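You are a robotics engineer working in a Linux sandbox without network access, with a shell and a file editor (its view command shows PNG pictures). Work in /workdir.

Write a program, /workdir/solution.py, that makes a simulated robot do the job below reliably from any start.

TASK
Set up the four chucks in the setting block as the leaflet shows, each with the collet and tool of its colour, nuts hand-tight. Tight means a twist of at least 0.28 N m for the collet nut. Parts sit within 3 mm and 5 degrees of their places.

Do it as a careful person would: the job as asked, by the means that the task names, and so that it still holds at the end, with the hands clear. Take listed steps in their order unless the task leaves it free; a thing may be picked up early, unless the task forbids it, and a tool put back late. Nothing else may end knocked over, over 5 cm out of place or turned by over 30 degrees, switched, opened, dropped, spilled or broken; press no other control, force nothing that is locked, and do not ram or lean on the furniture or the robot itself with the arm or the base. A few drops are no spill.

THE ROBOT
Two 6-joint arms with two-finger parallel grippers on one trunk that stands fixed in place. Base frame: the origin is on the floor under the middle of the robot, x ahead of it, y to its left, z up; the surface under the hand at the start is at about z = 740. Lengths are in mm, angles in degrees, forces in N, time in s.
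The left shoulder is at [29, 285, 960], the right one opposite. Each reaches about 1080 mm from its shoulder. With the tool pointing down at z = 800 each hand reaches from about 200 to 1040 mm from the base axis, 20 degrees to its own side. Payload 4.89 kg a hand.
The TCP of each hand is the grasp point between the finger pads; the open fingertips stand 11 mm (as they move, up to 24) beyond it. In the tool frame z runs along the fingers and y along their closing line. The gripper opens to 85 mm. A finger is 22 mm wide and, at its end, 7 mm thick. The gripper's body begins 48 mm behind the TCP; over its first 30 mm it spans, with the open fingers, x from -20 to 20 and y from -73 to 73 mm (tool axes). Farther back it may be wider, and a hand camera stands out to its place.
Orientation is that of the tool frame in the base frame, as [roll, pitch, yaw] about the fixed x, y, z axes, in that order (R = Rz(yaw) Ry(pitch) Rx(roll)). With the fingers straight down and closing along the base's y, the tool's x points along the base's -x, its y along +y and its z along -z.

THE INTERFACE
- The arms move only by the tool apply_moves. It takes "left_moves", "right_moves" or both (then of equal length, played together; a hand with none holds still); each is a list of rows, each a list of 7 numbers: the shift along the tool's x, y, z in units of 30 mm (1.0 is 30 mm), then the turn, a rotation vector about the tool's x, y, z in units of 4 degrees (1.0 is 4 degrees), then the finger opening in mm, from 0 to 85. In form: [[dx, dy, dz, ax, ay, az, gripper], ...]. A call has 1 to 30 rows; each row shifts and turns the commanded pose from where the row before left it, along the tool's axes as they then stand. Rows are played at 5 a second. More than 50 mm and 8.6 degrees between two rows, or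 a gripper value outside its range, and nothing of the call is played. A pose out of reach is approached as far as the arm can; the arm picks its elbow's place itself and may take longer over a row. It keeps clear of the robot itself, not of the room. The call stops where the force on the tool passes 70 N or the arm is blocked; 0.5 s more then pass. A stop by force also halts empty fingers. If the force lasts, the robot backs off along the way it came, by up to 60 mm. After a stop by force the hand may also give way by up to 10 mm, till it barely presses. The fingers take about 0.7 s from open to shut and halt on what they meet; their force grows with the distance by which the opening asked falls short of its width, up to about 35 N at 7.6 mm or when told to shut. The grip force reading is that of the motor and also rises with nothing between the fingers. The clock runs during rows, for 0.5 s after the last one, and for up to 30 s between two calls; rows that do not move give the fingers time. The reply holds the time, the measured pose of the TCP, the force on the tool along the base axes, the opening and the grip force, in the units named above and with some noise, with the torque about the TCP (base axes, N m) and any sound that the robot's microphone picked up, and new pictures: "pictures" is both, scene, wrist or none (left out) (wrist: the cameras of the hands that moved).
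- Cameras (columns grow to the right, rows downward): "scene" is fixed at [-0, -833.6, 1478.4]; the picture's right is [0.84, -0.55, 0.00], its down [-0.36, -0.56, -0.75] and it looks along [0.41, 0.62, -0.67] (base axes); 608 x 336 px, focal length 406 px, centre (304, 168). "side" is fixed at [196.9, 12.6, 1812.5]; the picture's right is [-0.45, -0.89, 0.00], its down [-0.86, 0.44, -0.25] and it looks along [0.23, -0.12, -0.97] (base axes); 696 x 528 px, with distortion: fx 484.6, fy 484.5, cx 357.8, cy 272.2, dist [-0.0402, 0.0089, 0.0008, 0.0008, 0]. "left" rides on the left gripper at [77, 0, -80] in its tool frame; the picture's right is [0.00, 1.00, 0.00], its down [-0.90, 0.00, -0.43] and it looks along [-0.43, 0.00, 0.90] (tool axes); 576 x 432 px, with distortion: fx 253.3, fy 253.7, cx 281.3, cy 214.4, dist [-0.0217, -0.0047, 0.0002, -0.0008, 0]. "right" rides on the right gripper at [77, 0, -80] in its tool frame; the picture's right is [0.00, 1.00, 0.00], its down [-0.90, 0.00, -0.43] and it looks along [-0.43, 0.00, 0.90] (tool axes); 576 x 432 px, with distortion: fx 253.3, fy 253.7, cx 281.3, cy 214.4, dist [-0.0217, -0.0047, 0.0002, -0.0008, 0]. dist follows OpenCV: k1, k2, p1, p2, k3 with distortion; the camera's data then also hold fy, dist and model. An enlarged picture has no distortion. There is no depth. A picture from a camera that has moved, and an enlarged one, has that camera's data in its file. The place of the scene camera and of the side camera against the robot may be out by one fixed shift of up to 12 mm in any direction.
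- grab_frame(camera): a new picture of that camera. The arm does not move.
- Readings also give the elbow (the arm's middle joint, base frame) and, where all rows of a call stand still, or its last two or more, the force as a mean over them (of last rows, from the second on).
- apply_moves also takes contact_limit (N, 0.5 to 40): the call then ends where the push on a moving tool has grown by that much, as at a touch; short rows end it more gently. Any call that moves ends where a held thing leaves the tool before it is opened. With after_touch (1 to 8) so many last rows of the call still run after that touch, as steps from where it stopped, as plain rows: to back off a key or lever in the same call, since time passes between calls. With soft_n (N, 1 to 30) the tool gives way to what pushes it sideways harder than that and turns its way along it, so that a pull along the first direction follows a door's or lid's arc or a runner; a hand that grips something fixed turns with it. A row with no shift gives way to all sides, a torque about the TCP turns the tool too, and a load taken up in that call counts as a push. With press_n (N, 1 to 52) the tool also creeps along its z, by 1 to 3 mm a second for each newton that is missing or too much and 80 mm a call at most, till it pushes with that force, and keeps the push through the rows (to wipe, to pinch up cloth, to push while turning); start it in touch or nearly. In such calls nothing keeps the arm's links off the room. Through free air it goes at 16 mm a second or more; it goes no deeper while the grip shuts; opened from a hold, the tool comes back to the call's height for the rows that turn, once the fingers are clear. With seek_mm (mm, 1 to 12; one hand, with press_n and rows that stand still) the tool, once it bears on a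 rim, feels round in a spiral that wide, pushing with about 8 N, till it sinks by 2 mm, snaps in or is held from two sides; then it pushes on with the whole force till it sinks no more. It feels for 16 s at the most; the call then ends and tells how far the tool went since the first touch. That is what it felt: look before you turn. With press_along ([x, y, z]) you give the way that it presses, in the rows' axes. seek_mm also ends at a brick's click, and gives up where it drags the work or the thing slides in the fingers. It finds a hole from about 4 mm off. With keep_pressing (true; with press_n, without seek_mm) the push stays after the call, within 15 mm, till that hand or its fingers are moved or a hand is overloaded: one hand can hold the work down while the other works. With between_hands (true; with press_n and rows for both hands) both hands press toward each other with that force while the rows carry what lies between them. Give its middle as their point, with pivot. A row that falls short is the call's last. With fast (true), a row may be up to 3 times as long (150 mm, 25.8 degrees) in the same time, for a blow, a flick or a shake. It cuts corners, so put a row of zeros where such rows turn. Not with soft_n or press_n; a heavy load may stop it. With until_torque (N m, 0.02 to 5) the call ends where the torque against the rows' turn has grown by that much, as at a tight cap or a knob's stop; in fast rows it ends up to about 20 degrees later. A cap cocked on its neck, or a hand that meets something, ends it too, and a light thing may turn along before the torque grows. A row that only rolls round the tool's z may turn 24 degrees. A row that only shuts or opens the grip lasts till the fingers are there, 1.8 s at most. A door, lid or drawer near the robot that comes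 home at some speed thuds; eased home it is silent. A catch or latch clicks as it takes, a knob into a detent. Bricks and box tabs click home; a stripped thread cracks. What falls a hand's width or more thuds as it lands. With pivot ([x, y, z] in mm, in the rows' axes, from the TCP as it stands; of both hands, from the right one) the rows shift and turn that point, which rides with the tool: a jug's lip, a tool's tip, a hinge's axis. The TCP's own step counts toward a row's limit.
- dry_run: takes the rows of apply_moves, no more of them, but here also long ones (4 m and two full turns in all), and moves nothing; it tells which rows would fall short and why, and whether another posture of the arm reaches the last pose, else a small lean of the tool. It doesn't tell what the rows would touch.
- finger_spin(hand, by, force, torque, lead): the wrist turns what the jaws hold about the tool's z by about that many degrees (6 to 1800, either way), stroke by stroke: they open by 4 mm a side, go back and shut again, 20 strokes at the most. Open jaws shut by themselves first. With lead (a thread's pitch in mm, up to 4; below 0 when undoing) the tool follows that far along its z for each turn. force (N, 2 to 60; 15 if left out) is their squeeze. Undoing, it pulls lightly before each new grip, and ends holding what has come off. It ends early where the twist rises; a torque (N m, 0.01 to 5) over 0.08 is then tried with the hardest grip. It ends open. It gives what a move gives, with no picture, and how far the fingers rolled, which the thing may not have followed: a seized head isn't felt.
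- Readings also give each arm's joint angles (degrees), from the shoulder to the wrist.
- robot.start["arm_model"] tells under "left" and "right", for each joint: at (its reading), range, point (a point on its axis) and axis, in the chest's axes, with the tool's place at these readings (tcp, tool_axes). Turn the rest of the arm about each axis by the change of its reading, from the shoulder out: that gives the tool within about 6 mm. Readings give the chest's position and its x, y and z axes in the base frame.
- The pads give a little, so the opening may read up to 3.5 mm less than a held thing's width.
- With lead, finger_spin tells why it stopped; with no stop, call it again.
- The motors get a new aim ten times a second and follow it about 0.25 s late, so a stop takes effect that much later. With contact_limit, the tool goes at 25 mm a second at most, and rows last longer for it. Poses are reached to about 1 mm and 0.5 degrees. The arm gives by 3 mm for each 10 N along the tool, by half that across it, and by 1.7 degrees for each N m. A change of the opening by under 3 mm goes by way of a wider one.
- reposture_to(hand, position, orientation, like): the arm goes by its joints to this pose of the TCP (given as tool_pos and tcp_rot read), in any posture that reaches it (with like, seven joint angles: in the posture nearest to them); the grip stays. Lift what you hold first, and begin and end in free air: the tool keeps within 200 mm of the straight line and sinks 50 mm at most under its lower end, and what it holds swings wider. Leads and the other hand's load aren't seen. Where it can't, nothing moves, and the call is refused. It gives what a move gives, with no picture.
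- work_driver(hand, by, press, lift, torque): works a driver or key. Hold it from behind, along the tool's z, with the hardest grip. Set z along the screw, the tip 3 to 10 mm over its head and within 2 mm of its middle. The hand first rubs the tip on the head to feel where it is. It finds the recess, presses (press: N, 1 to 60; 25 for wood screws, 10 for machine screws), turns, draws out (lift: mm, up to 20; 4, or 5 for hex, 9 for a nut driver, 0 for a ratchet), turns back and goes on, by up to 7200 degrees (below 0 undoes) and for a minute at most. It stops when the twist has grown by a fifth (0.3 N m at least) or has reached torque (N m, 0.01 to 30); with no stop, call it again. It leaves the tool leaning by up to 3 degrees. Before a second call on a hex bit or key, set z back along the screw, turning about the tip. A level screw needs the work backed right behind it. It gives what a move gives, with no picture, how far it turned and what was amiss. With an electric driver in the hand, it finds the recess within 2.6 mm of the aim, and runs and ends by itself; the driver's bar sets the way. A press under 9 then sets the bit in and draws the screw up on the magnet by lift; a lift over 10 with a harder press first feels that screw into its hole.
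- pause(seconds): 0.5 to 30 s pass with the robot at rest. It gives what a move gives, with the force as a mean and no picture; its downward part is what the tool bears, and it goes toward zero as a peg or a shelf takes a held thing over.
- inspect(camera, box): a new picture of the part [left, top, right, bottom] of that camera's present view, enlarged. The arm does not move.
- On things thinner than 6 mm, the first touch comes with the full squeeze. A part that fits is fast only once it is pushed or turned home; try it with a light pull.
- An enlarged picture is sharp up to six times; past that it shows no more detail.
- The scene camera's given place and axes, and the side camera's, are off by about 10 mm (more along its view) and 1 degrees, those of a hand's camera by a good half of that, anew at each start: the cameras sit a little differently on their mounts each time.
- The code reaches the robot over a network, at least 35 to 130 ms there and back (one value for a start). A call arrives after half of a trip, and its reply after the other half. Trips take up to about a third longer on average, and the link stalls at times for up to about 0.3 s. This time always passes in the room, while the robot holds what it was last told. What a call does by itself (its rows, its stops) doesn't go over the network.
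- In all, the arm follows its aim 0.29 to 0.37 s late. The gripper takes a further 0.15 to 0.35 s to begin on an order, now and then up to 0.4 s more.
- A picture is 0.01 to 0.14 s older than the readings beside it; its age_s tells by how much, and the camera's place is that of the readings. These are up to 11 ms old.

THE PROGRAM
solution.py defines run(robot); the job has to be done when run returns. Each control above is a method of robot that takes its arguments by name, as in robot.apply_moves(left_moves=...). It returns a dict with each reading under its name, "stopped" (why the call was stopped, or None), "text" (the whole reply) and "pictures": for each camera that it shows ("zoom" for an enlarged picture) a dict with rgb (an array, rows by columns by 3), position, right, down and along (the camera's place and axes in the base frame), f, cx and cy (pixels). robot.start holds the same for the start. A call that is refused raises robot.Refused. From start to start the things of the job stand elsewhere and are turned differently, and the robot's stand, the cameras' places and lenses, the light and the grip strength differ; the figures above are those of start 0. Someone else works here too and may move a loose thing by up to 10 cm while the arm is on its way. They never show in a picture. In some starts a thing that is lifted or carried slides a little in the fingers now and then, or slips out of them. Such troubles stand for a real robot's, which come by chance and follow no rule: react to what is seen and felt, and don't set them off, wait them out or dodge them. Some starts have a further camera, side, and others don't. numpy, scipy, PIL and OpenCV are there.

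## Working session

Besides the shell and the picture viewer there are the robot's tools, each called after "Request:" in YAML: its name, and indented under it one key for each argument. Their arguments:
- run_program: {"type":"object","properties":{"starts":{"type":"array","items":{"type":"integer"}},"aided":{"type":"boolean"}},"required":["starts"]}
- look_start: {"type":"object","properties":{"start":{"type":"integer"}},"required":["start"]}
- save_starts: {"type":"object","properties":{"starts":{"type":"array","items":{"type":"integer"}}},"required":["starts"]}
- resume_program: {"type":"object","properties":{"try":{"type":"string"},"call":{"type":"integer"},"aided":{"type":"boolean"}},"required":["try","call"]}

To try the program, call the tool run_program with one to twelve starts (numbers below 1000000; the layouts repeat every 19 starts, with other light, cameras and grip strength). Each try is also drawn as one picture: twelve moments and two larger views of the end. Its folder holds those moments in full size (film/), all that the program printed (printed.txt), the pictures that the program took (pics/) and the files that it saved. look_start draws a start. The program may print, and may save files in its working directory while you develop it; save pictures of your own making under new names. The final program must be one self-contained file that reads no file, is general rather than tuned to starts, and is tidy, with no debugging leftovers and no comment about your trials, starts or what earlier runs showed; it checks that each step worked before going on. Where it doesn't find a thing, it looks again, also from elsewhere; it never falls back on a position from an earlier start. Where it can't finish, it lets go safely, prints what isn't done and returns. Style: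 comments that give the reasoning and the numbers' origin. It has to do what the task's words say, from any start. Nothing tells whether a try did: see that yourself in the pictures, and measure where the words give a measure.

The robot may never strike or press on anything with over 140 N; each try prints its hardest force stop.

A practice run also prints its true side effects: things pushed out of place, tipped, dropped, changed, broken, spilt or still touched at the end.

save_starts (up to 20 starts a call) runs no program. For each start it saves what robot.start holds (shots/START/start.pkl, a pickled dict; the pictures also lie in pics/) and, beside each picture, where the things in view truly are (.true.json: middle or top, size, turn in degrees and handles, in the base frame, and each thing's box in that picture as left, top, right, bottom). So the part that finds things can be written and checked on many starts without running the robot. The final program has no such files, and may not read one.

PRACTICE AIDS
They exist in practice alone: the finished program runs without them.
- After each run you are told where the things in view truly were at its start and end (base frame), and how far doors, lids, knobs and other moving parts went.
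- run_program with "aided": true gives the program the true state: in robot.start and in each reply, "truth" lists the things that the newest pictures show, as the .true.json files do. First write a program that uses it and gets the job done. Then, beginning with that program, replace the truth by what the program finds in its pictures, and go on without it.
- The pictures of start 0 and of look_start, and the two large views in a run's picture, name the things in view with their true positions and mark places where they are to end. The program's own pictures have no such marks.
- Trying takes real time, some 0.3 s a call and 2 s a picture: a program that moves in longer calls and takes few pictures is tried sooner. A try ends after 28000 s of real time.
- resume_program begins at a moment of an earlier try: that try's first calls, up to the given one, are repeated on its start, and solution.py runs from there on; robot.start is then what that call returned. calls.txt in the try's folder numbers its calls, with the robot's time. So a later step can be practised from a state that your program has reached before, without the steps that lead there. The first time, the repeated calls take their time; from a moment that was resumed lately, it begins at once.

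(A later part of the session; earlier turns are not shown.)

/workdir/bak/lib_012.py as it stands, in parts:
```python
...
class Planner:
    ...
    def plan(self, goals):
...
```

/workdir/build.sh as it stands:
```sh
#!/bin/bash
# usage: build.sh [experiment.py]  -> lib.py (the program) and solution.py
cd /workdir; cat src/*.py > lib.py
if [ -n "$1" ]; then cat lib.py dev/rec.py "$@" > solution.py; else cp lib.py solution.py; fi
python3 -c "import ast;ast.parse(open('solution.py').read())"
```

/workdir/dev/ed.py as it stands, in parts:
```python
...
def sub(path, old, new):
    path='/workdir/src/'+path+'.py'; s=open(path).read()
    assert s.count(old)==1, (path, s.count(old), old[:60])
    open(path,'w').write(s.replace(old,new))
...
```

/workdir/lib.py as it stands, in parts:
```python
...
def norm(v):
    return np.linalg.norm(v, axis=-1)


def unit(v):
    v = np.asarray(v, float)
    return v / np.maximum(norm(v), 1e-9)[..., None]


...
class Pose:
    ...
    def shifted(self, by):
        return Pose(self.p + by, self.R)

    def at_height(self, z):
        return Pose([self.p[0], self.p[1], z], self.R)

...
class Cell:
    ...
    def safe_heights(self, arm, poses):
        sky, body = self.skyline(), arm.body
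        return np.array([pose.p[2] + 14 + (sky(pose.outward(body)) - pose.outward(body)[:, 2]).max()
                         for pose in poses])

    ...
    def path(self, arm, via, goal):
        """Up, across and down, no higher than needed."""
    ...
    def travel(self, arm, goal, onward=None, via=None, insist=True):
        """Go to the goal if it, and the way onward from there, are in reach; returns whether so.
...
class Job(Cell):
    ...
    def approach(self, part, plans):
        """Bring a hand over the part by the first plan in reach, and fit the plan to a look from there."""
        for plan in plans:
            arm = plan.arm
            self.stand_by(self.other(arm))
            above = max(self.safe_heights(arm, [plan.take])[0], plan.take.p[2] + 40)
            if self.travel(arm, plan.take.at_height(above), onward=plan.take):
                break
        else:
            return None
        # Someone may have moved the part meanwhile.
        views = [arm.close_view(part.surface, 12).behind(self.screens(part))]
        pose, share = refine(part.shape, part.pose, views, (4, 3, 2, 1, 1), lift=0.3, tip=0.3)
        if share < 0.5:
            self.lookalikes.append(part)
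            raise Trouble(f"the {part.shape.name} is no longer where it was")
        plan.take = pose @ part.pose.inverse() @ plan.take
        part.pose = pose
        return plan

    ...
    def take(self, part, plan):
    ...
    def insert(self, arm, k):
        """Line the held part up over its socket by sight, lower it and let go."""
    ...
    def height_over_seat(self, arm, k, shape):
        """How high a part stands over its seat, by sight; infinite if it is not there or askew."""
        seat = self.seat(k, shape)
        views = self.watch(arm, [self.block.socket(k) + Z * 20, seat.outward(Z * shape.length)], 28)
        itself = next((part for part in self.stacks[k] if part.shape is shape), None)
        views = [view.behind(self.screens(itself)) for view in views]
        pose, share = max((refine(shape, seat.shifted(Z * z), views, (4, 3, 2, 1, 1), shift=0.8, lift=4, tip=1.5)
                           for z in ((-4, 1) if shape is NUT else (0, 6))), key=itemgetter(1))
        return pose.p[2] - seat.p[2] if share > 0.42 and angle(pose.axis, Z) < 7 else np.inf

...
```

```bash
cd /workdir && cat dev/trace.py dev/rec.py dev/sum.py dev/ed.py; cat dev/logs.py; ls dev runs | head -120
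```

```text
# ---- development tracing (not part of the final program)
import os, traceback
cv2.setNumThreads(1)
np.set_printoptions(precision=1, suppress=True, linewidth=200)
_out = open('out.txt', 'w'); _R = [None]; _J = [None]; _depth = [0]
def _fmt(x):
    if isinstance(x, Pose):
        if x.axis[2] < -0.02 : l, y = lean_and_yaw(x.R); return '%s l%.0f@%.0f y%.0f' % (x.p, norm(l), bearing(-x.axis), y)
        return '%s t%.1f@%.0f' % (x.p, angle(x.axis, Z), bearing(x.axis))
    if isinstance(x, Part): return '<%s %s>' % (x.shape.name, _fmt(x.pose))
    if isinstance(x, (Shape, Arm)): return x.name
    if isinstance(x, Plan): return 'Plan(%s %s o%d)' % (x.arm.name, _fmt(x.take), x.opening)
    if isinstance(x, (list, tuple)): return '[%d]' % len(x) if len(x) > 3 else '(' + ', '.join(map(_fmt, x)) + ')'
    if isinstance(x, (float, np.floating)): return '%.2f' % x
    if isinstance(x, (Cell, Planner, View, Boxes)) or callable(x): return ''
    return str(x)[:70]
def _say(*a):
    r = _R[0]; t = max([a_.reply['t'] for a_ in _J[0].arms]) if _J[0] else 0
    print('%4d %4.0f %s' % (r.n, t, ' ' * _depth[0]), *a, file=_out, flush=True)
def _wrap(owner, name, after=None, before=True):
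    f = getattr(owner, name) if owner else globals()[name]
    def g(*a, **k):
        head = name + ' ' + ' '.join(_fmt(x) for x in list(a) + list(k.values()))
        if before: _say(head)
        _depth[0] += 1; c = _time.process_time()
        try: r = f(*a, **k)
        except Exception as e:
            _say('!!', name, repr(e)); raise
        finally: _depth[0] -= 1
        c = _time.process_time() - c
        extra = after(r, *a, **k) if after else ''
        if r is not None or extra or not before: _say('=' + name if before else head, '->', _fmt(r), extra or '', 'cpu%.0f' % c if c > 2 else '')
        return r
    if owner: setattr(owner, name, g)
    else: globals()[name] = g
def _state(job):
    P = lambda p: (p.shape.name, p.pose.p, p.pose.R)
    if job.block: _R[0].note('state', block=(job.block.pose.p, job.block.pose.R), arms={a.name: (a.mount.p, a.mount.R, a.bias, a.wood) for a in job.arms},
               loose=[P(p) for p in job.loose], stacks=[[P(p) for p in s] for s in job.stacks])
def _stock(r, job, views):
    _R[0].note('stock', views=[v.n for v in views]); _state(job)
    return '%d: ' % len(job.loose) + ' '.join(_fmt(p) for p in job.loose if p.pose.axis[2] < .99 or abs(p.pose.p[2] - 741.5) > 3.5)
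def _fit(r, outline, place, spread, views, *a):
    owner = getattr(outline, '__self__', None)
    _R[0].note('fit', shape=getattr(owner, 'name', 'block'), views=[v.n for v in views], p=r[0].p, R=r[0].R, share=r[1]); return getattr(owner, 'name', 'block')
_vi = View.__init__
def _view_init(s, *a): _vi(s, *a); s.n = _R[0].n
View.__init__ = _view_init
_ji = Job.__init__
def _job_init(s, *a): _ji(s, *a); _J[0] = s
Job.__init__ = _job_init
_fe = fit_edges; _quiet = [0]
def fit_edges(*a):
    r = _fe(*a)
    if not _quiet[0]: _say('fit', _fit(r, *a), _fmt(r))
    return r
def _hush(f):
    def g(*a):
        _quiet[0] += 1
        try: return f(*a)
        finally: _quiet[0] -= 1
    return g
search = _hush(search); orient = _hush(orient); Job.check_grip = _hush(Job.check_grip)
_wrap(None, 'orient', None, False)
def _grip(r, j, a, views):
    _R[0].note('fit', shape=a.held.shape.name, views=[v.n for v in views], p=a.load.pose.p, R=a.load.pose.R, share=0)
    was = _was[0]; d = a.held.handle - was.handle
    return 'slid %s swung %.1f like %.2f' % (d, angle(was.pose.axis, a.held.pose.axis), likeness(a.held.shape, a.load.pose, views))
_was = [None]; _cg = Job.check_grip
def _check(j, a, v): _was[0] = copy(a.held); return _cg(j, a, v)
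Job.check_grip = _check; _wrap(Job, 'check_grip', _grip, False)
for _n in 'find_block survey examine park take put_down make_room drop_over_keys start_nut tighten hunt recover bring'.split(): _wrap(Job, _n)
_wrap(Job, 'take_stock', _stock, False); _wrap(Planner, 'plans', None, False); _wrap(Job, 'hover', lambda r, j, a, k: _fmt(a.pose), False)
_wrap(Job, 'sight', lambda r, j, a, k: _fmt(a.load), False); _wrap(Job, 'height_over_seat', None, False); _wrap(Job, 'stroke', None, False)
_wrap(Arm, 'feel_to', lambda r, a, *x, **k: _fmt(a.load.pose if a.held else a.pose), False)
_wrap(None, 'calibrate', lambda r, b, v: _fmt(b.pose) + str([((MOUNT.inverse() @ a.mount).p, a.bias) for a in _J[0].arms]), False)
_ob = Arm.objection
def _objection(a, p):
    r = _ob(a, p)
    if r: _say('objection', a.name, _fmt(p[-1]), r[:200].replace('\n', ' '))
    return r
Arm.objection = _objection
_run = run
_at = Job.attempt
def _attempt(j, *a):
    if _time.time() - _R[0].t0 > LIMIT: raise Trouble('dev time limit')
    return _at(j, *a)
Job.attempt = _attempt; LIMIT = 3000; Job.TRIES = 4
def run(robot):
    _R[0] = Recorder(robot)
    try: _run(_R[0])
    except Exception:
        _say(traceback.format_exc()); raise
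    finally: _say('END cpu %.0f wall %.0f' % (_time.process_time(), _time.time() - _R[0].t0))


# ---- development recorder (not part of the final program)
import pickle as _pk, time as _time
class Recorder:
    def __init__(s, robot):
        s._r = robot; s.Refused = robot.Refused; s.start = robot.start; s.n = 0
        s._f = open('log.pkl', 'wb'); s._put('start', {}, robot.start); s.t0 = _time.time()
    def _put(s, name, kw, out):
        o = {k: v for k, v in out.items() if k != 'pictures'}
        o['pictures'] = {c: {k: v for k, v in p.items() if k != 'rgb'} for c, p in out.get('pictures', {}).items()}
        o['wall'] = _time.time(); o['cpu'] = _time.process_time()
        _pk.dump((s.n, name, kw, o), s._f); s._f.flush()
    def note(s, tag, **data):
        _pk.dump((s.n, 'note', tag, data), s._f); s._f.flush()
    def __getattr__(s, name):
        def call(**kw):
            out = getattr(s._r, name)(**kw); s.n += 1; s._put(name, kw, out)
            return out
        return call
import sys,re,glob
import numpy as np
for d in sys.argv[1:]:
    print('==',d.split('/')[-1]); cur=''
    for l in open(d+'/out.txt'):
        l=re.sub(' +',' ',l.strip()).replace('[ ','['); w=l.split(' ')
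        if len(w)<3: continue
        if w[2]=='bring': cur=' '.join(w[3:])
        show=(w[2]=='!!' and w[3] in('bring','tighten','recover')) or w[2] in('hunt','=hunt','make_room','END','put_down') or 'Traceback' in l or 'Error' in l
        if w[2]=='check_grip':
            m=re.search(r'slid \[(.*)\] swung (\S+) like (\S+)',l); s=np.array(m[1].split(),float)
            if np.linalg.norm(s)>2.2 or float(m[2])>4 or float(m[3])<.5: print(' ',w[0],cur,m[0])
        if w[2]=='take_stock' and '<' in l: print(' ',w[0],'stock',l.split('None')[1][:200])
        if w[2]=='=bring' and w[4]=='False': print(' ',w[0],cur,'False')
        if show: print(' ',w[0],' '.join(w[2:])[:110].replace('Trouble',''))
import re
def sub(path, old, new):
    path='/workdir/src/'+path+'.py'; s=open(path).read()
    assert s.count(old)==1, (path, s.count(old), old[:60])
    open(path,'w').write(s.replace(old,new))
def between(path, first, upto, new):
    """replace from `first` up to (not including) `upto` (None: end of file)"""
    path='/workdir/src/'+path+'.py'; s=open(path).read()
    assert s.count(first)==1,(path,s.count(first),first)
    i=s.index(first); j=s.index(upto,i+1) if upto else len(s)
    open(path,'w').write(s[:i]+new+s[j:])
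import pickle,glob,cv2,numpy as np,json
np.set_printoptions(precision=2,suppress=True,linewidth=190)
def folder(r): return glob.glob('/workdir/runs/%03d_*'%r)[0] if isinstance(r,int) else r
def load(r):
    f=open(folder(r)+'/log.pkl','rb');L=[]
    while True:
        try:L.append(pickle.load(f))
        except EOFError:break
    return L
import sys; sys.path.insert(0,'/workdir')
import lib
class Rb:
    Refused=Exception
class Run:
    """Rebuilds the arms and every hand-camera View of a recorded run."""
    def __init__(s,r):
        s.dir=folder(r); s.L=load(r); s.robot=Rb(); s.robot.start=s.L[0][3]
        s.arms={h:lib.Arm(s.robot,h) for h in('left','right')}
        s.shots={}; s.notes=[]; last=s.robot.start; s.replies={}
        for n,name,kw,o in s.L:
            if name=='note': s.notes.append((n,kw,o)); continue
            if 'left_tool_pos' in o: last=o
            s.replies[n]=last
            if name in('grab_frame','inspect') and kw['camera'] in s.arms:
                c=list(o['pictures'])[0]; s.shots[n]=(kw['camera'],c,o['pictures'][c],last)
        fs=[f for f in glob.glob(s.dir+'/pics/*.png') if not f.split('/')[-1].startswith('000_')]
        fs.sort(key=lambda f:int(f.split('/')[-1].split('_')[0])); fs=fs[max(0,len(fs)-len(s.shots)):]
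        if len(fs)!=len(s.shots): print('pictures',len(fs),'shots',len(s.shots))
        s.files=dict(zip(s.shots,fs))
    def bgr(s,n): return cv2.imread(s.files[n])
    def view(s,n):
        h,c,p,rep=s.shots[n]; a=s.arms[h]; a.reply=rep
        b=s.bgr(n); v=lib.View(dict(p,rgb=b[:,:,::-1]),a); v.bgr=b; v.n=n
        return v
    def tagged(s,tag): return [(n,d) for n,t,d in s.notes if t==tag]
    def views(s,tag): return [s.view(n) for n,d in s.tagged(tag)]
def calibrated(d):
    r=Run(d); pose,c=pickle.load(open('/workdir/cal006.pkl','rb'))[d]
    for h,(m,b) in c.items(): r.arms[h].mount,r.arms[h].bias=m,b
    r.block=lib.Block(pose); r.sv=r.views('survey')
    G=lib.level_grid(pose.p-[260,450,0],pose.p+[0,450,0],15,740).reshape(-1,3)
    for a in r.arms.values(): a.wood=lib.wood_hue([v for v in r.sv if v.arm is a],G)
    r.truth=list({str(dd['truth']['centre']):dd['truth'] for n,dd in r.tagged('part')}.values())
    return r
def matim(v):
    m=lib.materials(v)[...,:6]
    return np.clip(m[...,:5]@np.array([(-200,-200,55),(-200,55,55),(-200,30,-200),(55,-200,-200),(-200,-200,-200.)])+m[...,5:]*200+(1-m[...,5:])*[90,130,160],0,255).astype('u1')
def draw(v,items,s=1.5,im=None):
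    if im is None: im=cv2.resize((255*(np.clip(v.rgb[...,::-1],0,255)/255.)**.7).astype('u1'),None,fx=s,fy=s,interpolation=cv2.INTER_CUBIC)
    for pose,ol in items:
        P=pose.outward(ol(pose.inward(v.eye.p)).points);P=P[v.sees(P)]
        for u in (v.project(P)+.5)*s-.5: cv2.circle(im,tuple(np.round(u).astype(int).tolist()),1 if s*v.f>900 else 0,(255,0,255),-1)
    return im
def shape_of(name):
    if 'nut' in name: return lib.NUT
    k=[c in name.split('-')[0] for c in lib.COLOURS].index(True)
    return (lib.CHUCKS if 'chuck' in name else lib.COLLETS if 'collet' in name else lib.TOOLS)[k]
SH={s.name:s for s in lib.CHUCKS+lib.COLLETS+lib.TOOLS+[lib.NUT]}
def job_at(d,call,terrain=True):
    """The Job as it stood after the last stock-taking up to this call."""
    r=Run('/workdir/runs/'+d); j=lib.Job(r.robot); j.arms=[r.arms['right'],r.arms['left']]
    n,st=[x for x in r.tagged('state') if x[0]<=call][-1]
    j.block=lib.Block(lib.Pose(*st['block']))
    for h,(p,R,b,w) in st['arms'].items(): a=r.arms[h]; a.mount,a.bias,a.wood=lib.Pose(p,R),b,w
    P=lambda x:lib.Part(SH[x[0]],lib.Pose(*x[1:]))
    j.loose=[P(x) for x in st['loose']]; j.stacks=[[P(x) for x in s] for s in st['stacks']]
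    j.sv=[r.view(k) for k in [x for x in r.tagged('stock') if x[0]<=call][-1][1]['views']]
    if terrain: j.terrain=lib.Terrain(j.block,j.sv,j.loose+j.fitted)
    return r,j
def ortho(j,s=1):
    t=j.terrain; G=lib.level_grid(t.low,t.low+np.r_[t.height.shape,0]*t.STEP,2./s,740); im=np.zeros(G.shape,'u1'); best=np.full(G.shape[:2],1e9)
    for v in j.sv:
        px=v.project(G); ok=lib.sample(v.open_mask(),px,cv2.BORDER_CONSTANT)>.9; d=np.where(ok,lib.norm((G-v.eye.p)[...,:2]),1e9); m=d<best; best[m]=d[m]; im[m]=lib.sample(v.bgr,px)[m]
    h=cv2.resize(t.height.astype('f4'),im.shape[1::-1],interpolation=cv2.INTER_NEAREST); c=cv2.applyColorMap((255*np.sqrt(h/280)).astype('u1'),cv2.COLORMAP_TURBO); c[h==0]=im[h==0]//2
    return np.hstack([im[::-1,::-1],c[::-1,::-1]])
dev:
calls.py
e_collect.py
e_common.py
e_phys1.py
e_phys2.py
e_phys3.py
e_phys4.py
ed.py
fits.py
logs.py
o.sh
pics.py
rec.py
sum.py
t_cal.py
t_col.py
t_hunt.py
t_parts.py
t_plan.py
t_prof.py
t_s2.py
t_search.py
t_seat.py
t_ter.py
tr.sh
trace.py

runs:
002_start0
003_start0
004_start0
005_start0
005_start10
005_start6
006_start0
006_start10
006_start11
006_start13
006_start14
006_start15
006_start16
006_start17
006_start18
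006_start2
006_start3
006_start4
007_start1
008_start1
009_start1
010_start115
010_start20
010_start39
010_start58
010_start77
010_start96
011_start20
011_start96
012_start0
012_start1
013_start190
013_start191
013_start192
013_start193
013_start194
013_start195
013_start200
013_start201
013_start203
013_start205
013_start207
013_start208
```

```bash
cd /workdir && grep -n "blue tool" runs/013_start200/out.txt | head -20; cat dev/fits.py dev/pics.py dev/tr.sh dev/calls.py
```

```text
348: 664 1061  bring  3 blue tool
350: 667 1067   fit blue tool ([ 237.1 -310.6  741.6] t0.1@89, 0.30)
351: 667 1067   !! bring Trouble('the blue tool is no longer where it was')
352: 667 1067  recover  3 blue tool
353: 671 1070    fit blue tool ([ 480.  -237.8  838.9] t0.7@39, 0.14)
354: 671 1070    fit blue tool ([ 480.9 -237.5  839.3] t0.6@134, 0.14)
355: 671 1070   height_over_seat  right 3 blue tool -> inf  
357: 723 1124     hunt  blue tool [24]
358: 723 1124      orient blue tool [ 235.1 -311.6  782. ] (, , ) -> (0.36, [ 236.3 -312.   741.8] t0.4@122)  
359: 723 1124      orient blue tool [ 673.3 -174.3  791. ] (, ) -> (0.37, [ 687.3 -135.6  816.5] l66@75 y151)  
360: 723 1124      orient blue tool [ 696.5 -182.4  815. ] (, ) -> (0.30, [ 671.5 -155.9  841.9] l42@127 y-94)  
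361: 723 1124      orient blue tool [ 480.5 -237.3  888.7] (, , ) -> (0.27, [ 485.5 -233.1  930.9] l10@41 y99)  
362: 723 1124      examine  <blue tool [ 687.3 -135.6  816.5] l66@75 y151>
363: 732 1140       fit blue tool ([ 687.9 -136.8  816. ] l68@74 y151, 0.22)
364: 732 1140       orient blue tool [ 676.3 -176.9  797.6] (, , ) -> (0.36, [ 665.9 -211.   825.6] l46@-114 y131)  
365: 732 1140       fit blue tool ([ 665.7 -211.1  825.8] l46@-115 y131, 0.24)
367: 732 1140      examine  <blue tool [ 236.3 -312.   741.8] t0.4@122>
372: 745 1155       fit blue tool ([ 236.7 -310.9  740.4] t0.1@68, 1.00)
373: 745 1155       orient blue tool [ 236.2 -311.7  788.6] (, , ) -> (0.75, [ 236.7 -310.9  740.4] t0.1@67)  
374: 745 1155       fit blue tool ([ 236.7 -310.9  740.4] t0.1@67, 1.00)
import sys; sys.path.insert(0,'/workdir/dev')
from logs import *
from lib import *
# usage: fits.py run call ... : overlays of the fits noted at these calls
ims=[];W=400;cols=4
for a in sys.argv[1:]:
    if a.startswith('w='): W=int(a[2:]); continue
    if a.startswith('c='): cols=int(a[2:]); continue
    if 'start' in a: r,j=job_at(a,10**6,False); continue
    F=[d for n,d in r.tagged('fit') if n==int(a)]; F=list({d['shape']:d for d in sorted(F,key=lambda d:d['share'])}.values())
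    for k in F[0]['views']:
        v=r.view(k); im=draw(v,[(Pose(d['p'],d['R']),SH[d['shape']].outline if d['shape'] in SH else Block.outline) for d in F],W/576)
        im=cv2.resize(im,(W,W*3//4)); cv2.putText(im,str(k),(4,16),0,.55,(0,255,255),2); ims.append(im)
while len(ims)%cols: ims.append(0*ims[0])
cv2.imwrite('/workdir/v/p.png',np.vstack([np.hstack(ims[i:i+cols]) for i in range(0,len(ims),cols)]))
import sys; sys.path.insert(0,'/workdir/dev')
from logs import *
# usage: pics.py run n1 n2 ... [run2 n...]  -> v/p.png
ims=[];W=420;g=.7;cols=3
for a in sys.argv[1:]:
    if a.startswith('w='): W=int(a[2:]); continue
    if a.startswith('g='): g=float(a[2:]); continue
    if a.startswith('c='): cols=int(a[2:]); continue
    if 'start' in a: r=Run('/workdir/runs/'+a); continue
    n=int(a); n=max(k for k in r.files if k<=n)
    im=cv2.resize((255*(r.bgr(n)/255.)**g).astype('u1'),(W,W*3//4),interpolation=cv2.INTER_AREA)
    cv2.putText(im,str(n),(4,16),0,.55,(0,255,255),2); ims.append(im)
while len(ims)%cols: ims.append(0*ims[0])
cv2.imwrite('/workdir/v/p.png',np.vstack([np.hstack(ims[i:i+cols]) for i in range(0,len(ims),cols)]))
#!/bin/bash
awk -v a=$2 -v b=$3 '$1>=a && $1<=b' /workdir/runs/$1/out.txt | sed -E 's/  +/ /g; s/\[ /[/g; s/^ ?([0-9]+) [0-9]+ /\1 /; s/hand would fall short://' | grep -v "^[0-9]* =" | cut -c1-${4:-150}
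import sys; sys.path.insert(0,'/workdir/dev')
from logs import *
d=sys.argv[1]; a,b=int(sys.argv[2]),int(sys.argv[3])
np.set_printoptions(precision=1,suppress=True)
for n,name,kw,o in load('/workdir/runs/'+d):
    if a<=n<=b and name=='apply_moves':
        h='left' if 'left_moves' in kw else 'right'; rows=np.array(kw[h+'_moves'])
        opt={k:v for k,v in kw.items() if 'moves' not in k}
        print(n,'t%.1f'%o['t'],h[0],len(rows),rows[:,:3].sum(0)*30,rows[:,3:6].sum(0)*4,int(rows[-1,6]),*opt.values(),'->',np.array(o[h+'_tool_pos']),'y%.0f'%(o[h+'_tcp_rot'][2]%360-180),'F',np.array(o[h+'_force']),'Mz',o[h+'_moment'][2],'o',o[h+'_opening'],o[h+'_grasp_force'],(o['stopped'] or '')[:60], o.get('heard',''))
```

```bash
cd /workdir && python3 dev/fits.py w=576 c=1 013_start200 667; sed -n 346,352p runs/013_start200/out.txt
```

```text
 663 1059   height_over_seat  right 2 green tool -> 0.42  
 664 1061  =bring -> True  cpu2
 664 1061  bring  3 blue tool
 664 1061   plans  -> [6]  cpu2
 667 1067   fit blue tool ([ 237.1 -310.6  741.6] t0.1@89, 0.30)
 667 1067   !! bring Trouble('the blue tool is no longer where it was')
 667 1067  recover  3 blue tool
```

View /workdir/v/p.png

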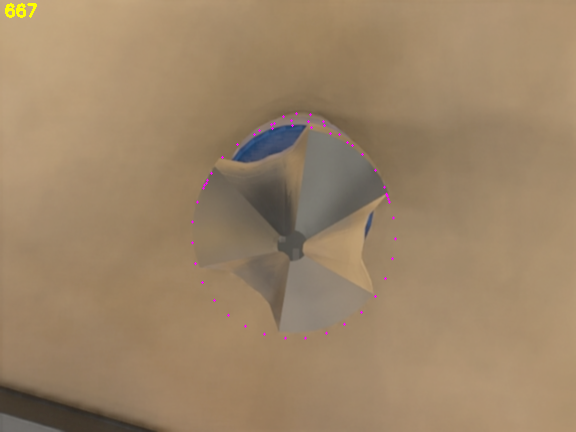

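```bash
cd /workdir && python3 - <<'E'
import sys; sys.path.insert(0,'dev')
from ed import *
sub('80_job','''            above = max(self.safe_heights(arm, [plan.take])[0], plan.take.p[2] + 40)
            if self.travel(arm, plan.take.at_height(above), onward=plan.take):
''','''            # Seen from straight above, a tool's head hides its collar.
            aside = ((plan.take @ arm.mount).p - part.mark) * (1, 1, 0)
            look = plan.take.shifted(unit(aside) * max(55 - norm(aside), 0) * (part.shape.kind == "tool"))
            above = max(*self.safe_heights(arm, [plan.take, look]), plan.take.p[2] + 40)
            if self.travel(arm, look.at_height(above), onward=plan.take):
''')
sub('80_job','share > 0.42 and angle','share > 0.35 and angle')
E
sed -i 's/or float(m\[3\])<.5:/or float(m[3])<(.3 if "tool" in cur else .5):/' dev/sum.py
./build.sh dev/trace.py; echo ok
```

```text
ok
```

Request:
run_program:
  starts: [209,211,212,220,224,226,222,219,225,216]

```text
start 209: the program ran to its end; ended at 1355 s after 970 calls; force stops 0; side effects: none; picture: runs/014_start209/film.png
truly, at the start (base frame, mm): red-ringed chuck middle [418.0, 207.0, 797.0], turned -162.0 degrees; red collet middle [566.0, -613.0, 757.0], turned -141.0 degrees; red-collared touch stylus middle [490.0, -558.0, 788.0], turned -90.0 degrees; yellow-ringed chuck middle [336.0, -86.0, 797.0], turned 100.0 degrees; yellow collet middle [424.0, -606.0, 757.0], turned -65.0 degrees; yellow-collared twist drill middle [490.0, -516.0, 793.0], turned -90.0 degrees; green-ringed chuck middle [462.0, -82.0, 760.0], turned -89.0 degrees; green collet middle [321.0, -152.0, 751.0], turned -88.0 degrees; green-collared reamer middle [490.0, -432.0, 791.0], turned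 -90.0 degrees; blue-ringed chuck middle [380.0, -163.0, 760.0], turned -65.0 degrees; blue collet middle [337.0, -295.0, 757.0], turned -77.0 degrees; blue-collared countersink middle [499.0, -353.0, 780.0], turned 18.0 degrees; collet nut middle [585.0, 151.0, 752.0], turned -78.0 degrees; collet nut middle [491.0, -272.0, 752.0], turned -173.0 degrees; collet nut middle [588.0, 29.0, 752.0], turned 103.0 degrees; collet nut middle [470.0, -206.0, 752.0], turned -82.0 degrees
truly, at the end (base frame, mm): red-ringed chuck middle [580.0, -103.0, 803.0], turned 90.0 degrees; red collet middle [580.0, -103.0, 854.0], turned -170.0 degrees; red-collared touch stylus middle [580.0, -103.0, 882.0], turned -15.0 degrees; yellow-ringed chuck middle [580.0, -181.0, 803.0], turned 90.0 degrees; yellow collet middle [581.0, -181.0, 854.0], turned -4.0 degrees; yellow-collared twist drill middle [581.0, -181.0, 887.0], turned -30.0 degrees; green-ringed chuck middle [580.0, -259.0, 803.0], turned -90.0 degrees; green collet middle [580.0, -259.0, 854.0], turned 112.0 degrees; green-collared reamer middle [580.0, -259.0, 885.0], turned -45.0 degrees; blue-ringed chuck middle [580.0, -336.0, 803.0], turned -91.0 degrees; blue collet middle [580.0, -337.0, 854.0], turned -76.0 degrees; blue-collared countersink middle [499.0, -355.0, 780.0], turned 17.0 degrees; collet nut middle [580.0, -103.0, 865.0], turned -105.0 degrees; collet nut middle [580.0, -259.0, 865.0], turned -171.0 degrees; collet nut middle [580.0, -336.0, 865.0], turned -159.0 degrees; collet nut middle [580.0, -181.0, 865.0], turned -36.0 degrees
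T4: the blue collet is no longer where it was
T1: the nut slipped out of the fingers
T1: the nut cannot be brought to its socket in this grip
T4: the blue tool slipped out of the fingers
Giving up: dev time limit
T1 (red): not done: tightening
T2 (yellow): not done: tightening
T3 (green): not done: tightening
T4 (blue): not done: tool, tightening

start 211: the program ran to its end; ended at 1275 s after 849 calls; force stops 0; side effects: none; picture: runs/014_start211/film.png
truly, at the start (base frame, mm): red-ringed chuck middle [304.0, 235.0, 797.0], turned 10.0 degrees; red collet middle [288.0, -217.0, 757.0], turned 69.0 degrees; red-collared touch stylus middle [440.0, -408.0, 788.0], turned -90.0 degrees; yellow-ringed chuck middle [325.0, 30.0, 797.0], turned 178.0 degrees; yellow collet middle [311.0, -135.0, 757.0], turned -23.0 degrees; yellow-collared twist drill middle [440.0, -366.0, 793.0], turned -90.0 degrees; green-ringed chuck middle [467.0, 75.0, 760.0], turned -171.0 degrees; green collet middle [308.0, -463.0, 757.0], turned -135.0 degrees; green-collared reamer middle [440.0, -282.0, 791.0], turned -90.0 degrees; blue-ringed chuck middle [440.0, -114.0, 763.0], turned 33.0 degrees; blue collet middle [579.0, -363.0, 757.0], turned 118.0 degrees; blue-collared countersink middle [452.0, -40.0, 780.0], turned 71.0 degrees; collet nut middle [424.0, 22.0, 752.0], turned -65.0 degrees; collet nut middle [567.0, 215.0, 752.0], turned 162.0 degrees; collet nut middle [366.0, -120.0, 752.0], turned -88.0 degrees; collet nut middle [435.0, -211.0, 752.0], turned -133.0 degrees
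truly, at the end (base frame, mm): red-ringed chuck middle [530.0, 47.0, 803.0], turned -90.0 degrees; red collet middle [531.0, 47.0, 854.0], turned 87.0 degrees; red-collared touch stylus middle [530.0, 47.0, 882.0], turned 1.0 degrees; yellow-ringed chuck middle [530.0, -31.0, 803.0], turned 90.0 degrees; yellow collet middle [530.0, -32.0, 854.0], turned -21.0 degrees; yellow-collared twist drill middle [530.0, -32.0, 887.0], turned -144.0 degrees; green-ringed chuck middle [530.0, -109.0, 803.0], turned 91.0 degrees; green collet middle [529.0, -109.0, 854.0], turned -133.0 degrees; green-collared reamer middle [529.0, -109.0, 885.0], turned -58.0 degrees; blue-ringed chuck middle [530.0, -187.0, 803.0], turned -89.0 degrees; blue collet middle [530.0, -187.0, 854.0], turned 150.0 degrees; blue-collared countersink middle [530.0, -187.0, 877.0], turned 86.0 degrees; collet nut middle [530.0, 47.0, 863.0], turned 96.0 degrees; collet nut middle [530.0, -187.0, 863.0], turned -65.0 degrees; collet nut middle [530.0, -31.0, 863.0], turned 72.0 degrees; collet nut middle [530.0, -109.0, 863.0], turned 90.0 degrees
T1: the red collet is no longer where it was
T1 (red): done
T2 (yellow): done
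T3 (green): done
T4 (blue): done

start 212: the program ran to its end; ended at 1260 s after 950 calls; force stops 0; side effects: none; picture: runs/014_start212/film.png
truly, at the start (base frame, mm): red-ringed chuck middle [422.0, -208.0, 797.0], turned -76.0 degrees; red collet middle [240.0, -325.0, 757.0], turned 56.0 degrees; red-collared touch stylus middle [390.0, -558.0, 788.0], turned -90.0 degrees; yellow-ringed chuck middle [337.0, -151.0, 760.0], turned -24.0 degrees; yellow collet middle [349.0, -607.0, 757.0], turned 118.0 degrees; yellow-collared twist drill middle [390.0, -516.0, 793.0], turned -90.0 degrees; green-ringed chuck middle [246.0, 114.0, 797.0], turned -73.0 degrees; green collet middle [249.0, -512.0, 757.0], turned -75.0 degrees; green-collared reamer middle [390.0, -432.0, 791.0], turned -90.0 degrees; blue-ringed chuck middle [389.0, -71.0, 760.0], turned 97.0 degrees; blue collet middle [428.0, -635.0, 757.0], turned 47.0 degrees; blue-collared countersink middle [231.0, -395.0, 780.0], turned -11.0 degrees; collet nut middle [529.0, 171.0, 752.0], turned 107.0 degrees; collet nut middle [328.0, -258.0, 752.0], turned -140.0 degrees; collet nut middle [363.0, -349.0, 752.0], turned -176.0 degrees; collet nut middle [255.0, -171.0, 752.0], turned -148.0 degrees
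truly, at the end (base frame, mm): red-ringed chuck middle [480.0, -102.0, 803.0], turned -91.0 degrees; red collet middle [480.0, -103.0, 854.0], turned 64.0 degrees; red-collared touch stylus middle [390.0, -558.0, 788.0], turned -90.0 degrees; yellow-ringed chuck middle [480.0, -180.0, 809.0], turned 104.0 degrees; yellow collet middle [480.0, -180.0, 860.0], turned -153.0 degrees; yellow-collared twist drill middle [390.0, -516.0, 793.0], turned -90.0 degrees; green-ringed chuck middle [480.0, -259.0, 803.0], turned 90.0 degrees; green collet middle [480.0, -258.0, 854.0], turned -17.0 degrees; green-collared reamer middle [390.0, -432.0, 791.0], turned -90.0 degrees; blue-ringed chuck middle [480.0, -337.0, 803.0], turned -90.0 degrees; blue collet middle [481.0, -337.0, 854.0], turned 71.0 degrees; blue-collared countersink middle [231.0, -395.0, 780.0], turned -11.0 degrees; collet nut middle [529.0, 171.0, 752.0], turned 107.0 degrees; collet nut middle [480.0, -102.0, 865.0], turned -105.0 degrees; collet nut middle [480.0, -259.0, 865.0], turned -164.0 degrees; collet nut middle [480.0, -337.0, 865.0], turned -135.0 degrees
T3: the green chuck slipped out of the fingers
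Giving up: dev time limit
T1 (red): not done: tool, tightening
T2 (yellow): not done: collet, nut, tool, tightening
T3 (green): not done: tool, tightening
T4 (blue): not done: tool, tightening

start 220: the program ran to its end; ended at 1282 s after 894 calls; force stops 0; side effects: none; picture: runs/014_start220/film.png
truly, at the start (base frame, mm): red-ringed chuck middle [582.0, 311.0, 797.0], turned 116.0 degrees; red collet middle [500.0, -345.0, 757.0], turned -179.0 degrees; red-collared touch stylus middle [440.0, -358.0, 788.0], turned -90.0 degrees; yellow-ringed chuck middle [295.0, 268.0, 797.0], turned 126.0 degrees; yellow collet middle [523.0, -244.0, 757.0], turned 64.0 degrees; yellow-collared twist drill middle [440.0, -316.0, 793.0], turned -90.0 degrees; green-ringed chuck middle [466.0, 411.0, 797.0], turned 27.0 degrees; green collet middle [397.0, 20.0, 751.0], turned -22.0 degrees; green-collared reamer middle [440.0, -232.0, 791.0], turned -90.0 degrees; blue-ringed chuck middle [401.0, 63.0, 761.0], turned -31.0 degrees; blue collet middle [282.0, -292.0, 757.0], turned 16.0 degrees; blue-collared countersink middle [482.0, -150.0, 780.0], turned 29.0 degrees; collet nut middle [308.0, 97.0, 752.0], turned 136.0 degrees; collet nut middle [358.0, 18.0, 752.0], turned -81.0 degrees; collet nut middle [438.0, -45.0, 752.0], turned 159.0 degrees; collet nut middle [408.0, -129.0, 752.0], turned -22.0 degrees
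truly, at the end (base frame, mm): red-ringed chuck middle [530.0, 97.0, 803.0], turned 90.0 degrees; red collet middle [530.0, 97.0, 854.0], turned -161.0 degrees; red-collared touch stylus middle [530.0, 97.0, 882.0], turned 0.0 degrees; yellow-ringed chuck middle [530.0, 19.0, 803.0], turned 91.0 degrees; yellow collet middle [530.0, 19.0, 854.0], turned 156.0 degrees; yellow-collared twist drill middle [530.0, 19.0, 887.0], turned 12.0 degrees; green-ringed chuck middle [530.0, -59.0, 803.0], turned -89.0 degrees; green collet middle [530.0, -59.0, 854.0], turned 17.0 degrees; green-collared reamer middle [529.0, -59.0, 885.0], turned -73.0 degrees; blue-ringed chuck middle [530.0, -137.0, 803.0], turned 91.0 degrees; blue collet middle [530.0, -138.0, 854.0], turned 48.0 degrees; blue-collared countersink middle [530.0, -138.0, 877.0], turned 61.0 degrees; collet nut middle [530.0, -137.0, 863.0], turned -61.0 degrees; collet nut middle [530.0, -59.0, 863.0], turned 109.0 degrees; collet nut middle [530.0, 97.0, 863.0], turned -41.0 degrees; collet nut middle [530.0, 19.0, 863.0], turned 149.0 degrees
T1 (red): done
T2 (yellow): done
T3 (green): done
T4 (blue): done

start 224: the program ran to its end; ended at 1236 s after 755 calls; force stops 0; side effects: none; picture: runs/014_start224/film.png
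truly, at the start (base frame, mm): red-ringed chuck middle [529.0, 208.0, 797.0], turned 81.0 degrees; red collet middle [241.0, -642.0, 757.0], turned 148.0 degrees; red-collared touch stylus middle [390.0, -558.0, 788.0], turned -90.0 degrees; yellow-ringed chuck middle [533.0, -3.0, 797.0], turned 176.0 degrees; yellow collet middle [318.0, -158.0, 757.0], turned -148.0 degrees; yellow-collared twist drill middle [390.0, -516.0, 793.0], turned -90.0 degrees; green-ringed chuck middle [558.0, 107.0, 797.0], turned 11.0 degrees; green collet middle [374.0, -187.0, 757.0], turned 37.0 degrees; green-collared reamer middle [390.0, -432.0, 791.0], turned -90.0 degrees; blue-ringed chuck middle [318.0, 230.0, 797.0], turned -169.0 degrees; blue collet middle [248.0, -470.0, 757.0], turned 164.0 degrees; blue-collared countersink middle [259.0, -351.0, 780.0], turned 76.0 degrees; collet nut middle [324.0, -75.0, 752.0], turned -74.0 degrees; collet nut middle [417.0, -266.0, 752.0], turned -81.0 degrees; collet nut middle [393.0, -374.0, 752.0], turned -12.0 degrees; collet nut middle [316.0, -252.0, 752.0], turned -34.0 degrees
truly, at the end (base frame, mm): red-ringed chuck middle [480.0, -103.0, 803.0], turned -90.0 degrees; red collet middle [480.0, -104.0, 854.0], turned -124.0 degrees; red-collared touch stylus middle [480.0, -104.0, 882.0], turned -13.0 degrees; yellow-ringed chuck middle [480.0, -181.0, 803.0], turned 90.0 degrees; yellow collet middle [480.0, -181.0, 854.0], turned -142.0 degrees; yellow-collared twist drill middle [480.0, -181.0, 887.0], turned 93.0 degrees; green-ringed chuck middle [480.0, -259.0, 803.0], turned -90.0 degrees; green collet middle [480.0, -259.0, 854.0], turned 38.0 degrees; green-collared reamer middle [480.0, -259.0, 885.0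], turned 111.0 degrees; blue-ringed chuck middle [480.0, -337.0, 803.0], turned 91.0 degrees; blue collet middle [480.0, -337.0, 854.0], turned -147.0 degrees; blue-collared countersink middle [480.0, -337.0, 877.0], turned 91.0 degrees; collet nut middle [480.0, -103.0, 863.0], turned 43.0 degrees; collet nut middle [480.0, -181.0, 863.0], turned 95.0 degrees; collet nut middle [480.0, -259.0, 863.0], turned 151.0 degrees; collet nut middle [480.0, -337.0, 863.0], turned 142.0 degrees
T1 (red): done
T2 (yellow): done
T3 (green): done
T4 (blue): done

start 226: the program ran to its end; ended at 1125 s after 741 calls; force stops 0; side effects: none; picture: runs/014_start226/film.png
truly, at the start (base frame, mm): red-ringed chuck middle [662.0, 158.0, 797.0], turned 73.0 degrees; red collet middle [676.0, 51.0, 757.0], turned 13.0 degrees; red-collared touch stylus middle [740.0, -308.0, 788.0], turned -90.0 degrees; yellow-ringed chuck middle [600.0, 302.0, 797.0], turned 56.0 degrees; yellow collet middle [867.0, -312.0, 757.0], turned 112.0 degrees; yellow-collared twist drill middle [740.0, -266.0, 793.0], turned -90.0 degrees; green-ringed chuck middle [787.0, 446.0, 760.0], turned -176.0 degrees; green collet middle [716.0, -124.0, 757.0], turned -42.0 degrees; green-collared reamer middle [740.0, -182.0, 791.0], turned -90.0 degrees; blue-ringed chuck middle [742.0, 124.0, 797.0], turned -99.0 degrees; blue collet middle [810.0, -243.0, 757.0], turned 104.0 degrees; blue-collared countersink middle [591.0, -319.0, 780.0], turned 84.0 degrees; collet nut middle [714.0, 460.0, 752.0], turned -104.0 degrees; collet nut middle [726.0, -58.0, 752.0], turned -74.0 degrees; collet nut middle [635.0, -31.0, 752.0], turned -57.0 degrees; collet nut middle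 [648.0, -370.0, 752.0], turned -28.0 degrees
truly, at the end (base frame, mm): red-ringed chuck middle [830.0, 147.0, 803.0], turned -89.0 degrees; red collet middle [830.0, 147.0, 854.0], turned 13.0 degrees; yellow-ringed chuck middle [830.0, 68.0, 803.0], turned -89.0 degrees; yellow collet middle [830.0, 68.0, 854.0], turned -169.0 degrees; yellow-collared twist drill middle [830.0, 68.0, 887.0], turned 40.0 degrees; green-ringed chuck middle [830.0, -9.0, 803.0], turned 91.0 degrees; green collet middle [830.0, -8.0, 854.0], turned -28.0 degrees; green-collared reamer middle [830.0, -8.0, 885.0], turned -44.0 degrees; blue-ringed chuck middle [830.0, -88.0, 803.0], turned 89.0 degrees; blue collet middle [830.0, -88.0, 854.0], turned 132.0 degrees; blue-collared countersink middle [829.0, -88.0, 877.0], turned 113.0 degrees; collet nut middle [830.0, -88.0, 863.0], turned 15.0 degrees; collet nut middle [830.0, 147.0, 863.0], turned 87.0 degrees; collet nut middle [830.0, 68.0, 863.0], turned 104.0 degrees; collet nut middle [830.0, -9.0, 863.0], turned 88.0 degrees; orange plug middle [641.0, -601.0, 748.0], turned 175.0 degrees
T1 (red): done
T2 (yellow): done
T3 (green): done
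T4 (blue): done

start 222: the program ran to its end; ended at 1129 s after 775 calls; force stops 0; side effects: none; picture: runs/014_start222/film.png
truly, at the start (base frame, mm): red-ringed chuck middle [489.0, 245.0, 797.0], turned 150.0 degrees; red collet middle [433.0, -590.0, 757.0], turned 74.0 degrees; red-collared touch stylus middle [390.0, -558.0, 788.0], turned -90.0 degrees; yellow-ringed chuck middle [496.0, 118.0, 760.0], turned 90.0 degrees; yellow collet middle [286.0, -252.0, 757.0], turned 44.0 degrees; yellow-collared twist drill middle [390.0, -516.0, 793.0], turned -90.0 degrees; green-ringed chuck middle [406.0, -61.0, 797.0], turned -156.0 degrees; green collet middle [373.0, -249.0, 757.0], turned -33.0 degrees; green-collared reamer middle [390.0, -432.0, 791.0], turned -90.0 degrees; blue-ringed chuck middle [382.0, 170.0, 797.0], turned -107.0 degrees; blue collet middle [266.0, -325.0, 757.0], turned -174.0 degrees; blue-collared countersink middle [500.0, -467.0, 780.0], turned 113.0 degrees; collet nut middle [498.0, 23.0, 752.0], turned -53.0 degrees; collet nut middle [240.0, -52.0, 752.0], turned -24.0 degrees; collet nut middle [299.0, -124.0, 752.0], turned -168.0 degrees; collet nut middle [372.0, -177.0, 752.0], turned -31.0 degrees
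truly, at the end (base frame, mm): red-ringed chuck middle [480.0, -104.0, 803.0], turned 91.0 degrees; red collet middle [480.0, -104.0, 854.0], turned 124.0 degrees; red-collared touch stylus middle [480.0, -104.0, 882.0], turned -14.0 degrees; yellow-ringed chuck middle [480.0, -182.0, 803.0], turned 89.0 degrees; yellow collet middle [480.0, -181.0, 854.0], turned 49.0 degrees; yellow-collared twist drill middle [480.0, -182.0, 887.0], turned -114.0 degrees; green-ringed chuck middle [480.0, -259.0, 803.0], turned 91.0 degrees; green collet middle [480.0, -260.0, 854.0], turned -31.0 degrees; green-collared reamer middle [481.0, -260.0, 885.0], turned -18.0 degrees; blue-ringed chuck middle [480.0, -337.0, 803.0], turned 89.0 degrees; blue collet middle [480.0, -337.0, 854.0], turned -152.0 degrees; blue-collared countersink middle [480.0, -337.0, 877.0], turned 141.0 degrees; collet nut middle [480.0, -104.0, 863.0], turned 122.0 degrees; collet nut middle [480.0, -337.0, 863.0], turned 134.0 degrees; collet nut middle [480.0, -259.0, 863.0], turned -6.0 degrees; collet nut middle [480.0, -182.0, 863.0], turned 144.0 degrees
T4: the blue tool is nowhere to be seen
T1 (red): done
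T2 (yellow): done
T3 (green): done
T4 (blue): done

start 219: the program ran to its end; ended at 1005 s after 702 calls; force stops 0; side effects: none; picture: runs/014_start219/film.png
truly, at the start (base frame, mm): red-ringed chuck middle [256.0, 206.0, 797.0], turned -102.0 degrees; red collet middle [284.0, -483.0, 757.0], turned -13.0 degrees; red-collared touch stylus middle [390.0, -458.0, 788.0], turned -90.0 degrees; yellow-ringed chuck middle [249.0, 135.0, 797.0], turned -119.0 degrees; yellow collet middle [582.0, -360.0, 757.0], turned -152.0 degrees; yellow-collared twist drill middle [390.0, -416.0, 793.0], turned -90.0 degrees; green-ringed chuck middle [313.0, -150.0, 797.0], turned -87.0 degrees; green collet middle [448.0, -459.0, 757.0], turned 178.0 degrees; green-collared reamer middle [390.0, -332.0, 791.0], turned -90.0 degrees; blue-ringed chuck middle [487.0, 54.0, 800.0], turned -121.0 degrees; blue collet middle [231.0, -153.0, 757.0], turned 1.0 degrees; blue-collared countersink middle [236.0, -311.0, 780.0], turned -53.0 degrees; collet nut middle [380.0, -22.0, 752.0], turned -93.0 degrees; collet nut middle [305.0, -215.0, 752.0], turned 163.0 degrees; collet nut middle [304.0, -44.0, 752.0], turned 51.0 degrees; collet nut middle [391.0, -230.0, 752.0], turned 100.0 degrees
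truly, at the end (base frame, mm): red-ringed chuck middle [480.0, -4.0, 803.0], turned 91.0 degrees; red collet middle [480.0, -3.0, 854.0], turned -14.0 degrees; red-collared touch stylus middle [480.0, -3.0, 882.0], turned 1.0 degrees; yellow-ringed chuck middle [480.0, -81.0, 803.0], turned 91.0 degrees; yellow collet middle [481.0, -81.0, 854.0], turned -106.0 degrees; yellow-collared twist drill middle [481.0, -81.0, 887.0], turned 31.0 degrees; green-ringed chuck middle [480.0, -159.0, 803.0], turned -89.0 degrees; green collet middle [480.0, -158.0, 854.0], turned -167.0 degrees; green-collared reamer middle [480.0, -158.0, 885.0], turned 53.0 degrees; blue-ringed chuck middle [480.0, -238.0, 803.0], turned 90.0 degrees; blue collet middle [480.0, -238.0, 854.0], turned 2.0 degrees; blue-collared countersink middle [480.0, -238.0, 877.0], turned -24.0 degrees; collet nut middle [480.0, -4.0, 863.0], turned 67.0 degrees; collet nut middle [480.0, -159.0, 863.0], turned -49.0 degrees; collet nut middle [480.0, -238.0, 863.0], turned -151.0 degrees; collet nut middle [480.0, -81.0, 863.0], turned -68.0 degrees
T1 (red): done
T2 (yellow): done
T3 (green): done
T4 (blue): done

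start 225: the program ran to its end; ended at 1077 s after 712 calls; force stops 0; side effects: none; picture: runs/014_start225/film.png
truly, at the start (base frame, mm): red-ringed chuck middle [473.0, -19.0, 797.0], turned -160.0 degrees; red collet middle [390.0, -278.0, 757.0], turned 98.0 degrees; red-collared touch stylus middle [440.0, -508.0, 788.0], turned -90.0 degrees; yellow-ringed chuck middle [302.0, 129.0, 797.0], turned -143.0 degrees; yellow collet middle [439.0, -321.0, 757.0], turned -6.0 degrees; yellow-collared twist drill middle [440.0, -466.0, 793.0], turned -90.0 degrees; green-ringed chuck middle [519.0, 261.0, 760.0], turned 172.0 degrees; green collet middle [563.0, -459.0, 757.0], turned 58.0 degrees; green-collared reamer middle [440.0, -382.0, 791.0], turned -90.0 degrees; blue-ringed chuck middle [409.0, -199.0, 797.0], turned -71.0 degrees; blue collet middle [474.0, -246.0, 757.0], turned -42.0 degrees; blue-collared countersink middle [400.0, -451.0, 780.0], turned 109.0 degrees; collet nut middle [309.0, -46.0, 752.0], turned -123.0 degrees; collet nut middle [522.0, 65.0, 752.0], turned 66.0 degrees; collet nut middle [335.0, -216.0, 752.0], turned 141.0 degrees; collet nut middle [314.0, -120.0, 752.0], turned -20.0 degrees
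truly, at the end (base frame, mm): red-ringed chuck middle [530.0, -53.0, 803.0], turned 90.0 degrees; red collet middle [531.0, -54.0, 854.0], turned 112.0 degrees; red-collared touch stylus middle [531.0, -54.0, 882.0], turned -24.0 degrees; yellow-ringed chuck middle [530.0, -131.0, 803.0], turned 90.0 degrees; yellow collet middle [530.0, -131.0, 854.0], turned -19.0 degrees; yellow-collared twist drill middle [530.0, -131.0, 887.0], turned -1.0 degrees; green-ringed chuck middle [530.0, -209.0, 803.0], turned 91.0 degrees; green collet middle [529.0, -209.0, 854.0], turned 104.0 degrees; green-collared reamer middle [529.0, -209.0, 885.0], turned -43.0 degrees; blue-ringed chuck middle [530.0, -287.0, 803.0], turned -90.0 degrees; blue collet middle [530.0, -287.0, 854.0], turned -41.0 degrees; blue-collared countersink middle [530.0, -287.0, 877.0], turned 140.0 degrees; collet nut middle [530.0, -287.0, 863.0], turned 39.0 degrees; collet nut middle [530.0, -53.0, 863.0], turned -163.0 degrees; collet nut middle [530.0, -131.0, 863.0], turned -43.0 degrees; collet nut middle [530.0, -209.0, 863.0], turned 143.0 degrees
T1 (red): done
T2 (yellow): done
T3 (green): done
T4 (blue): done

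start 216: the program ran to its end; ended at 1278 s after 880 calls; force stops 0; side effects: none; picture: runs/014_start216/film.png
truly, at the start (base frame, mm): red-ringed chuck middle [256.0, 115.0, 797.0], turned -79.0 degrees; red collet middle [470.0, -507.0, 757.0], turned 41.0 degrees; red-collared touch stylus middle [390.0, -458.0, 788.0], turned -90.0 degrees; yellow-ringed chuck middle [268.0, 226.0, 797.0], turned 55.0 degrees; yellow collet middle [423.0, -532.0, 757.0], turned 88.0 degrees; yellow-collared twist drill middle [390.0, -416.0, 793.0], turned -90.0 degrees; green-ringed chuck middle [336.0, 14.0, 797.0], turned 173.0 degrees; green collet middle [477.0, -340.0, 757.0], turned 88.0 degrees; green-collared reamer middle [390.0, -332.0, 791.0], turned -90.0 degrees; blue-ringed chuck middle [389.0, -162.0, 797.0], turned -171.0 degrees; blue collet middle [494.0, -405.0, 757.0], turned -126.0 degrees; blue-collared countersink middle [255.0, -438.0, 780.0], turned -160.0 degrees; collet nut middle [378.0, -73.0, 752.0], turned 58.0 degrees; collet nut middle [256.0, -50.0, 752.0], turned 20.0 degrees; collet nut middle [259.0, -205.0, 752.0], turned 148.0 degrees; collet nut middle [372.0, -243.0, 752.0], turned 19.0 degrees
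truly, at the end (base frame, mm): red-ringed chuck middle [480.0, -4.0, 803.0], turned -90.0 degrees; red collet middle [480.0, -4.0, 854.0], turned -169.0 degrees; red-collared touch stylus middle [480.0, -4.0, 882.0], turned 1.0 degrees; yellow-ringed chuck middle [480.0, -82.0, 803.0], turned -89.0 degrees; yellow collet middle [480.0, -81.0, 854.0], turned 150.0 degrees; yellow-collared twist drill middle [480.0, -81.0, 887.0], turned 35.0 degrees; green-ringed chuck middle [480.0, -159.0, 803.0], turned 89.0 degrees; green collet middle [480.0, -159.0, 854.0], turned 124.0 degrees; green-collared reamer middle [479.0, -159.0, 885.0], turned -46.0 degrees; blue-ringed chuck middle [480.0, -237.0, 803.0], turned 91.0 degrees; blue collet middle [480.0, -237.0, 854.0], turned -81.0 degrees; blue-collared countersink middle [480.0, -237.0, 877.0], turned -99.0 degrees; collet nut middle [480.0, -4.0, 863.0], turned -139.0 degrees; collet nut middle [480.0, -82.0, 863.0], turned -178.0 degrees; collet nut middle [480.0, -237.0, 863.0], turned -51.0 degrees; collet nut middle [480.0, -159.0, 863.0], turned -134.0 degrees
T3: the green collet slipped out of the fingers
T2: the nut slipped out of the fingers
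T2: the nut slipped out of the fingers
T1 (red): done
T2 (yellow): done
T3 (green): done
T4 (blue): done
```

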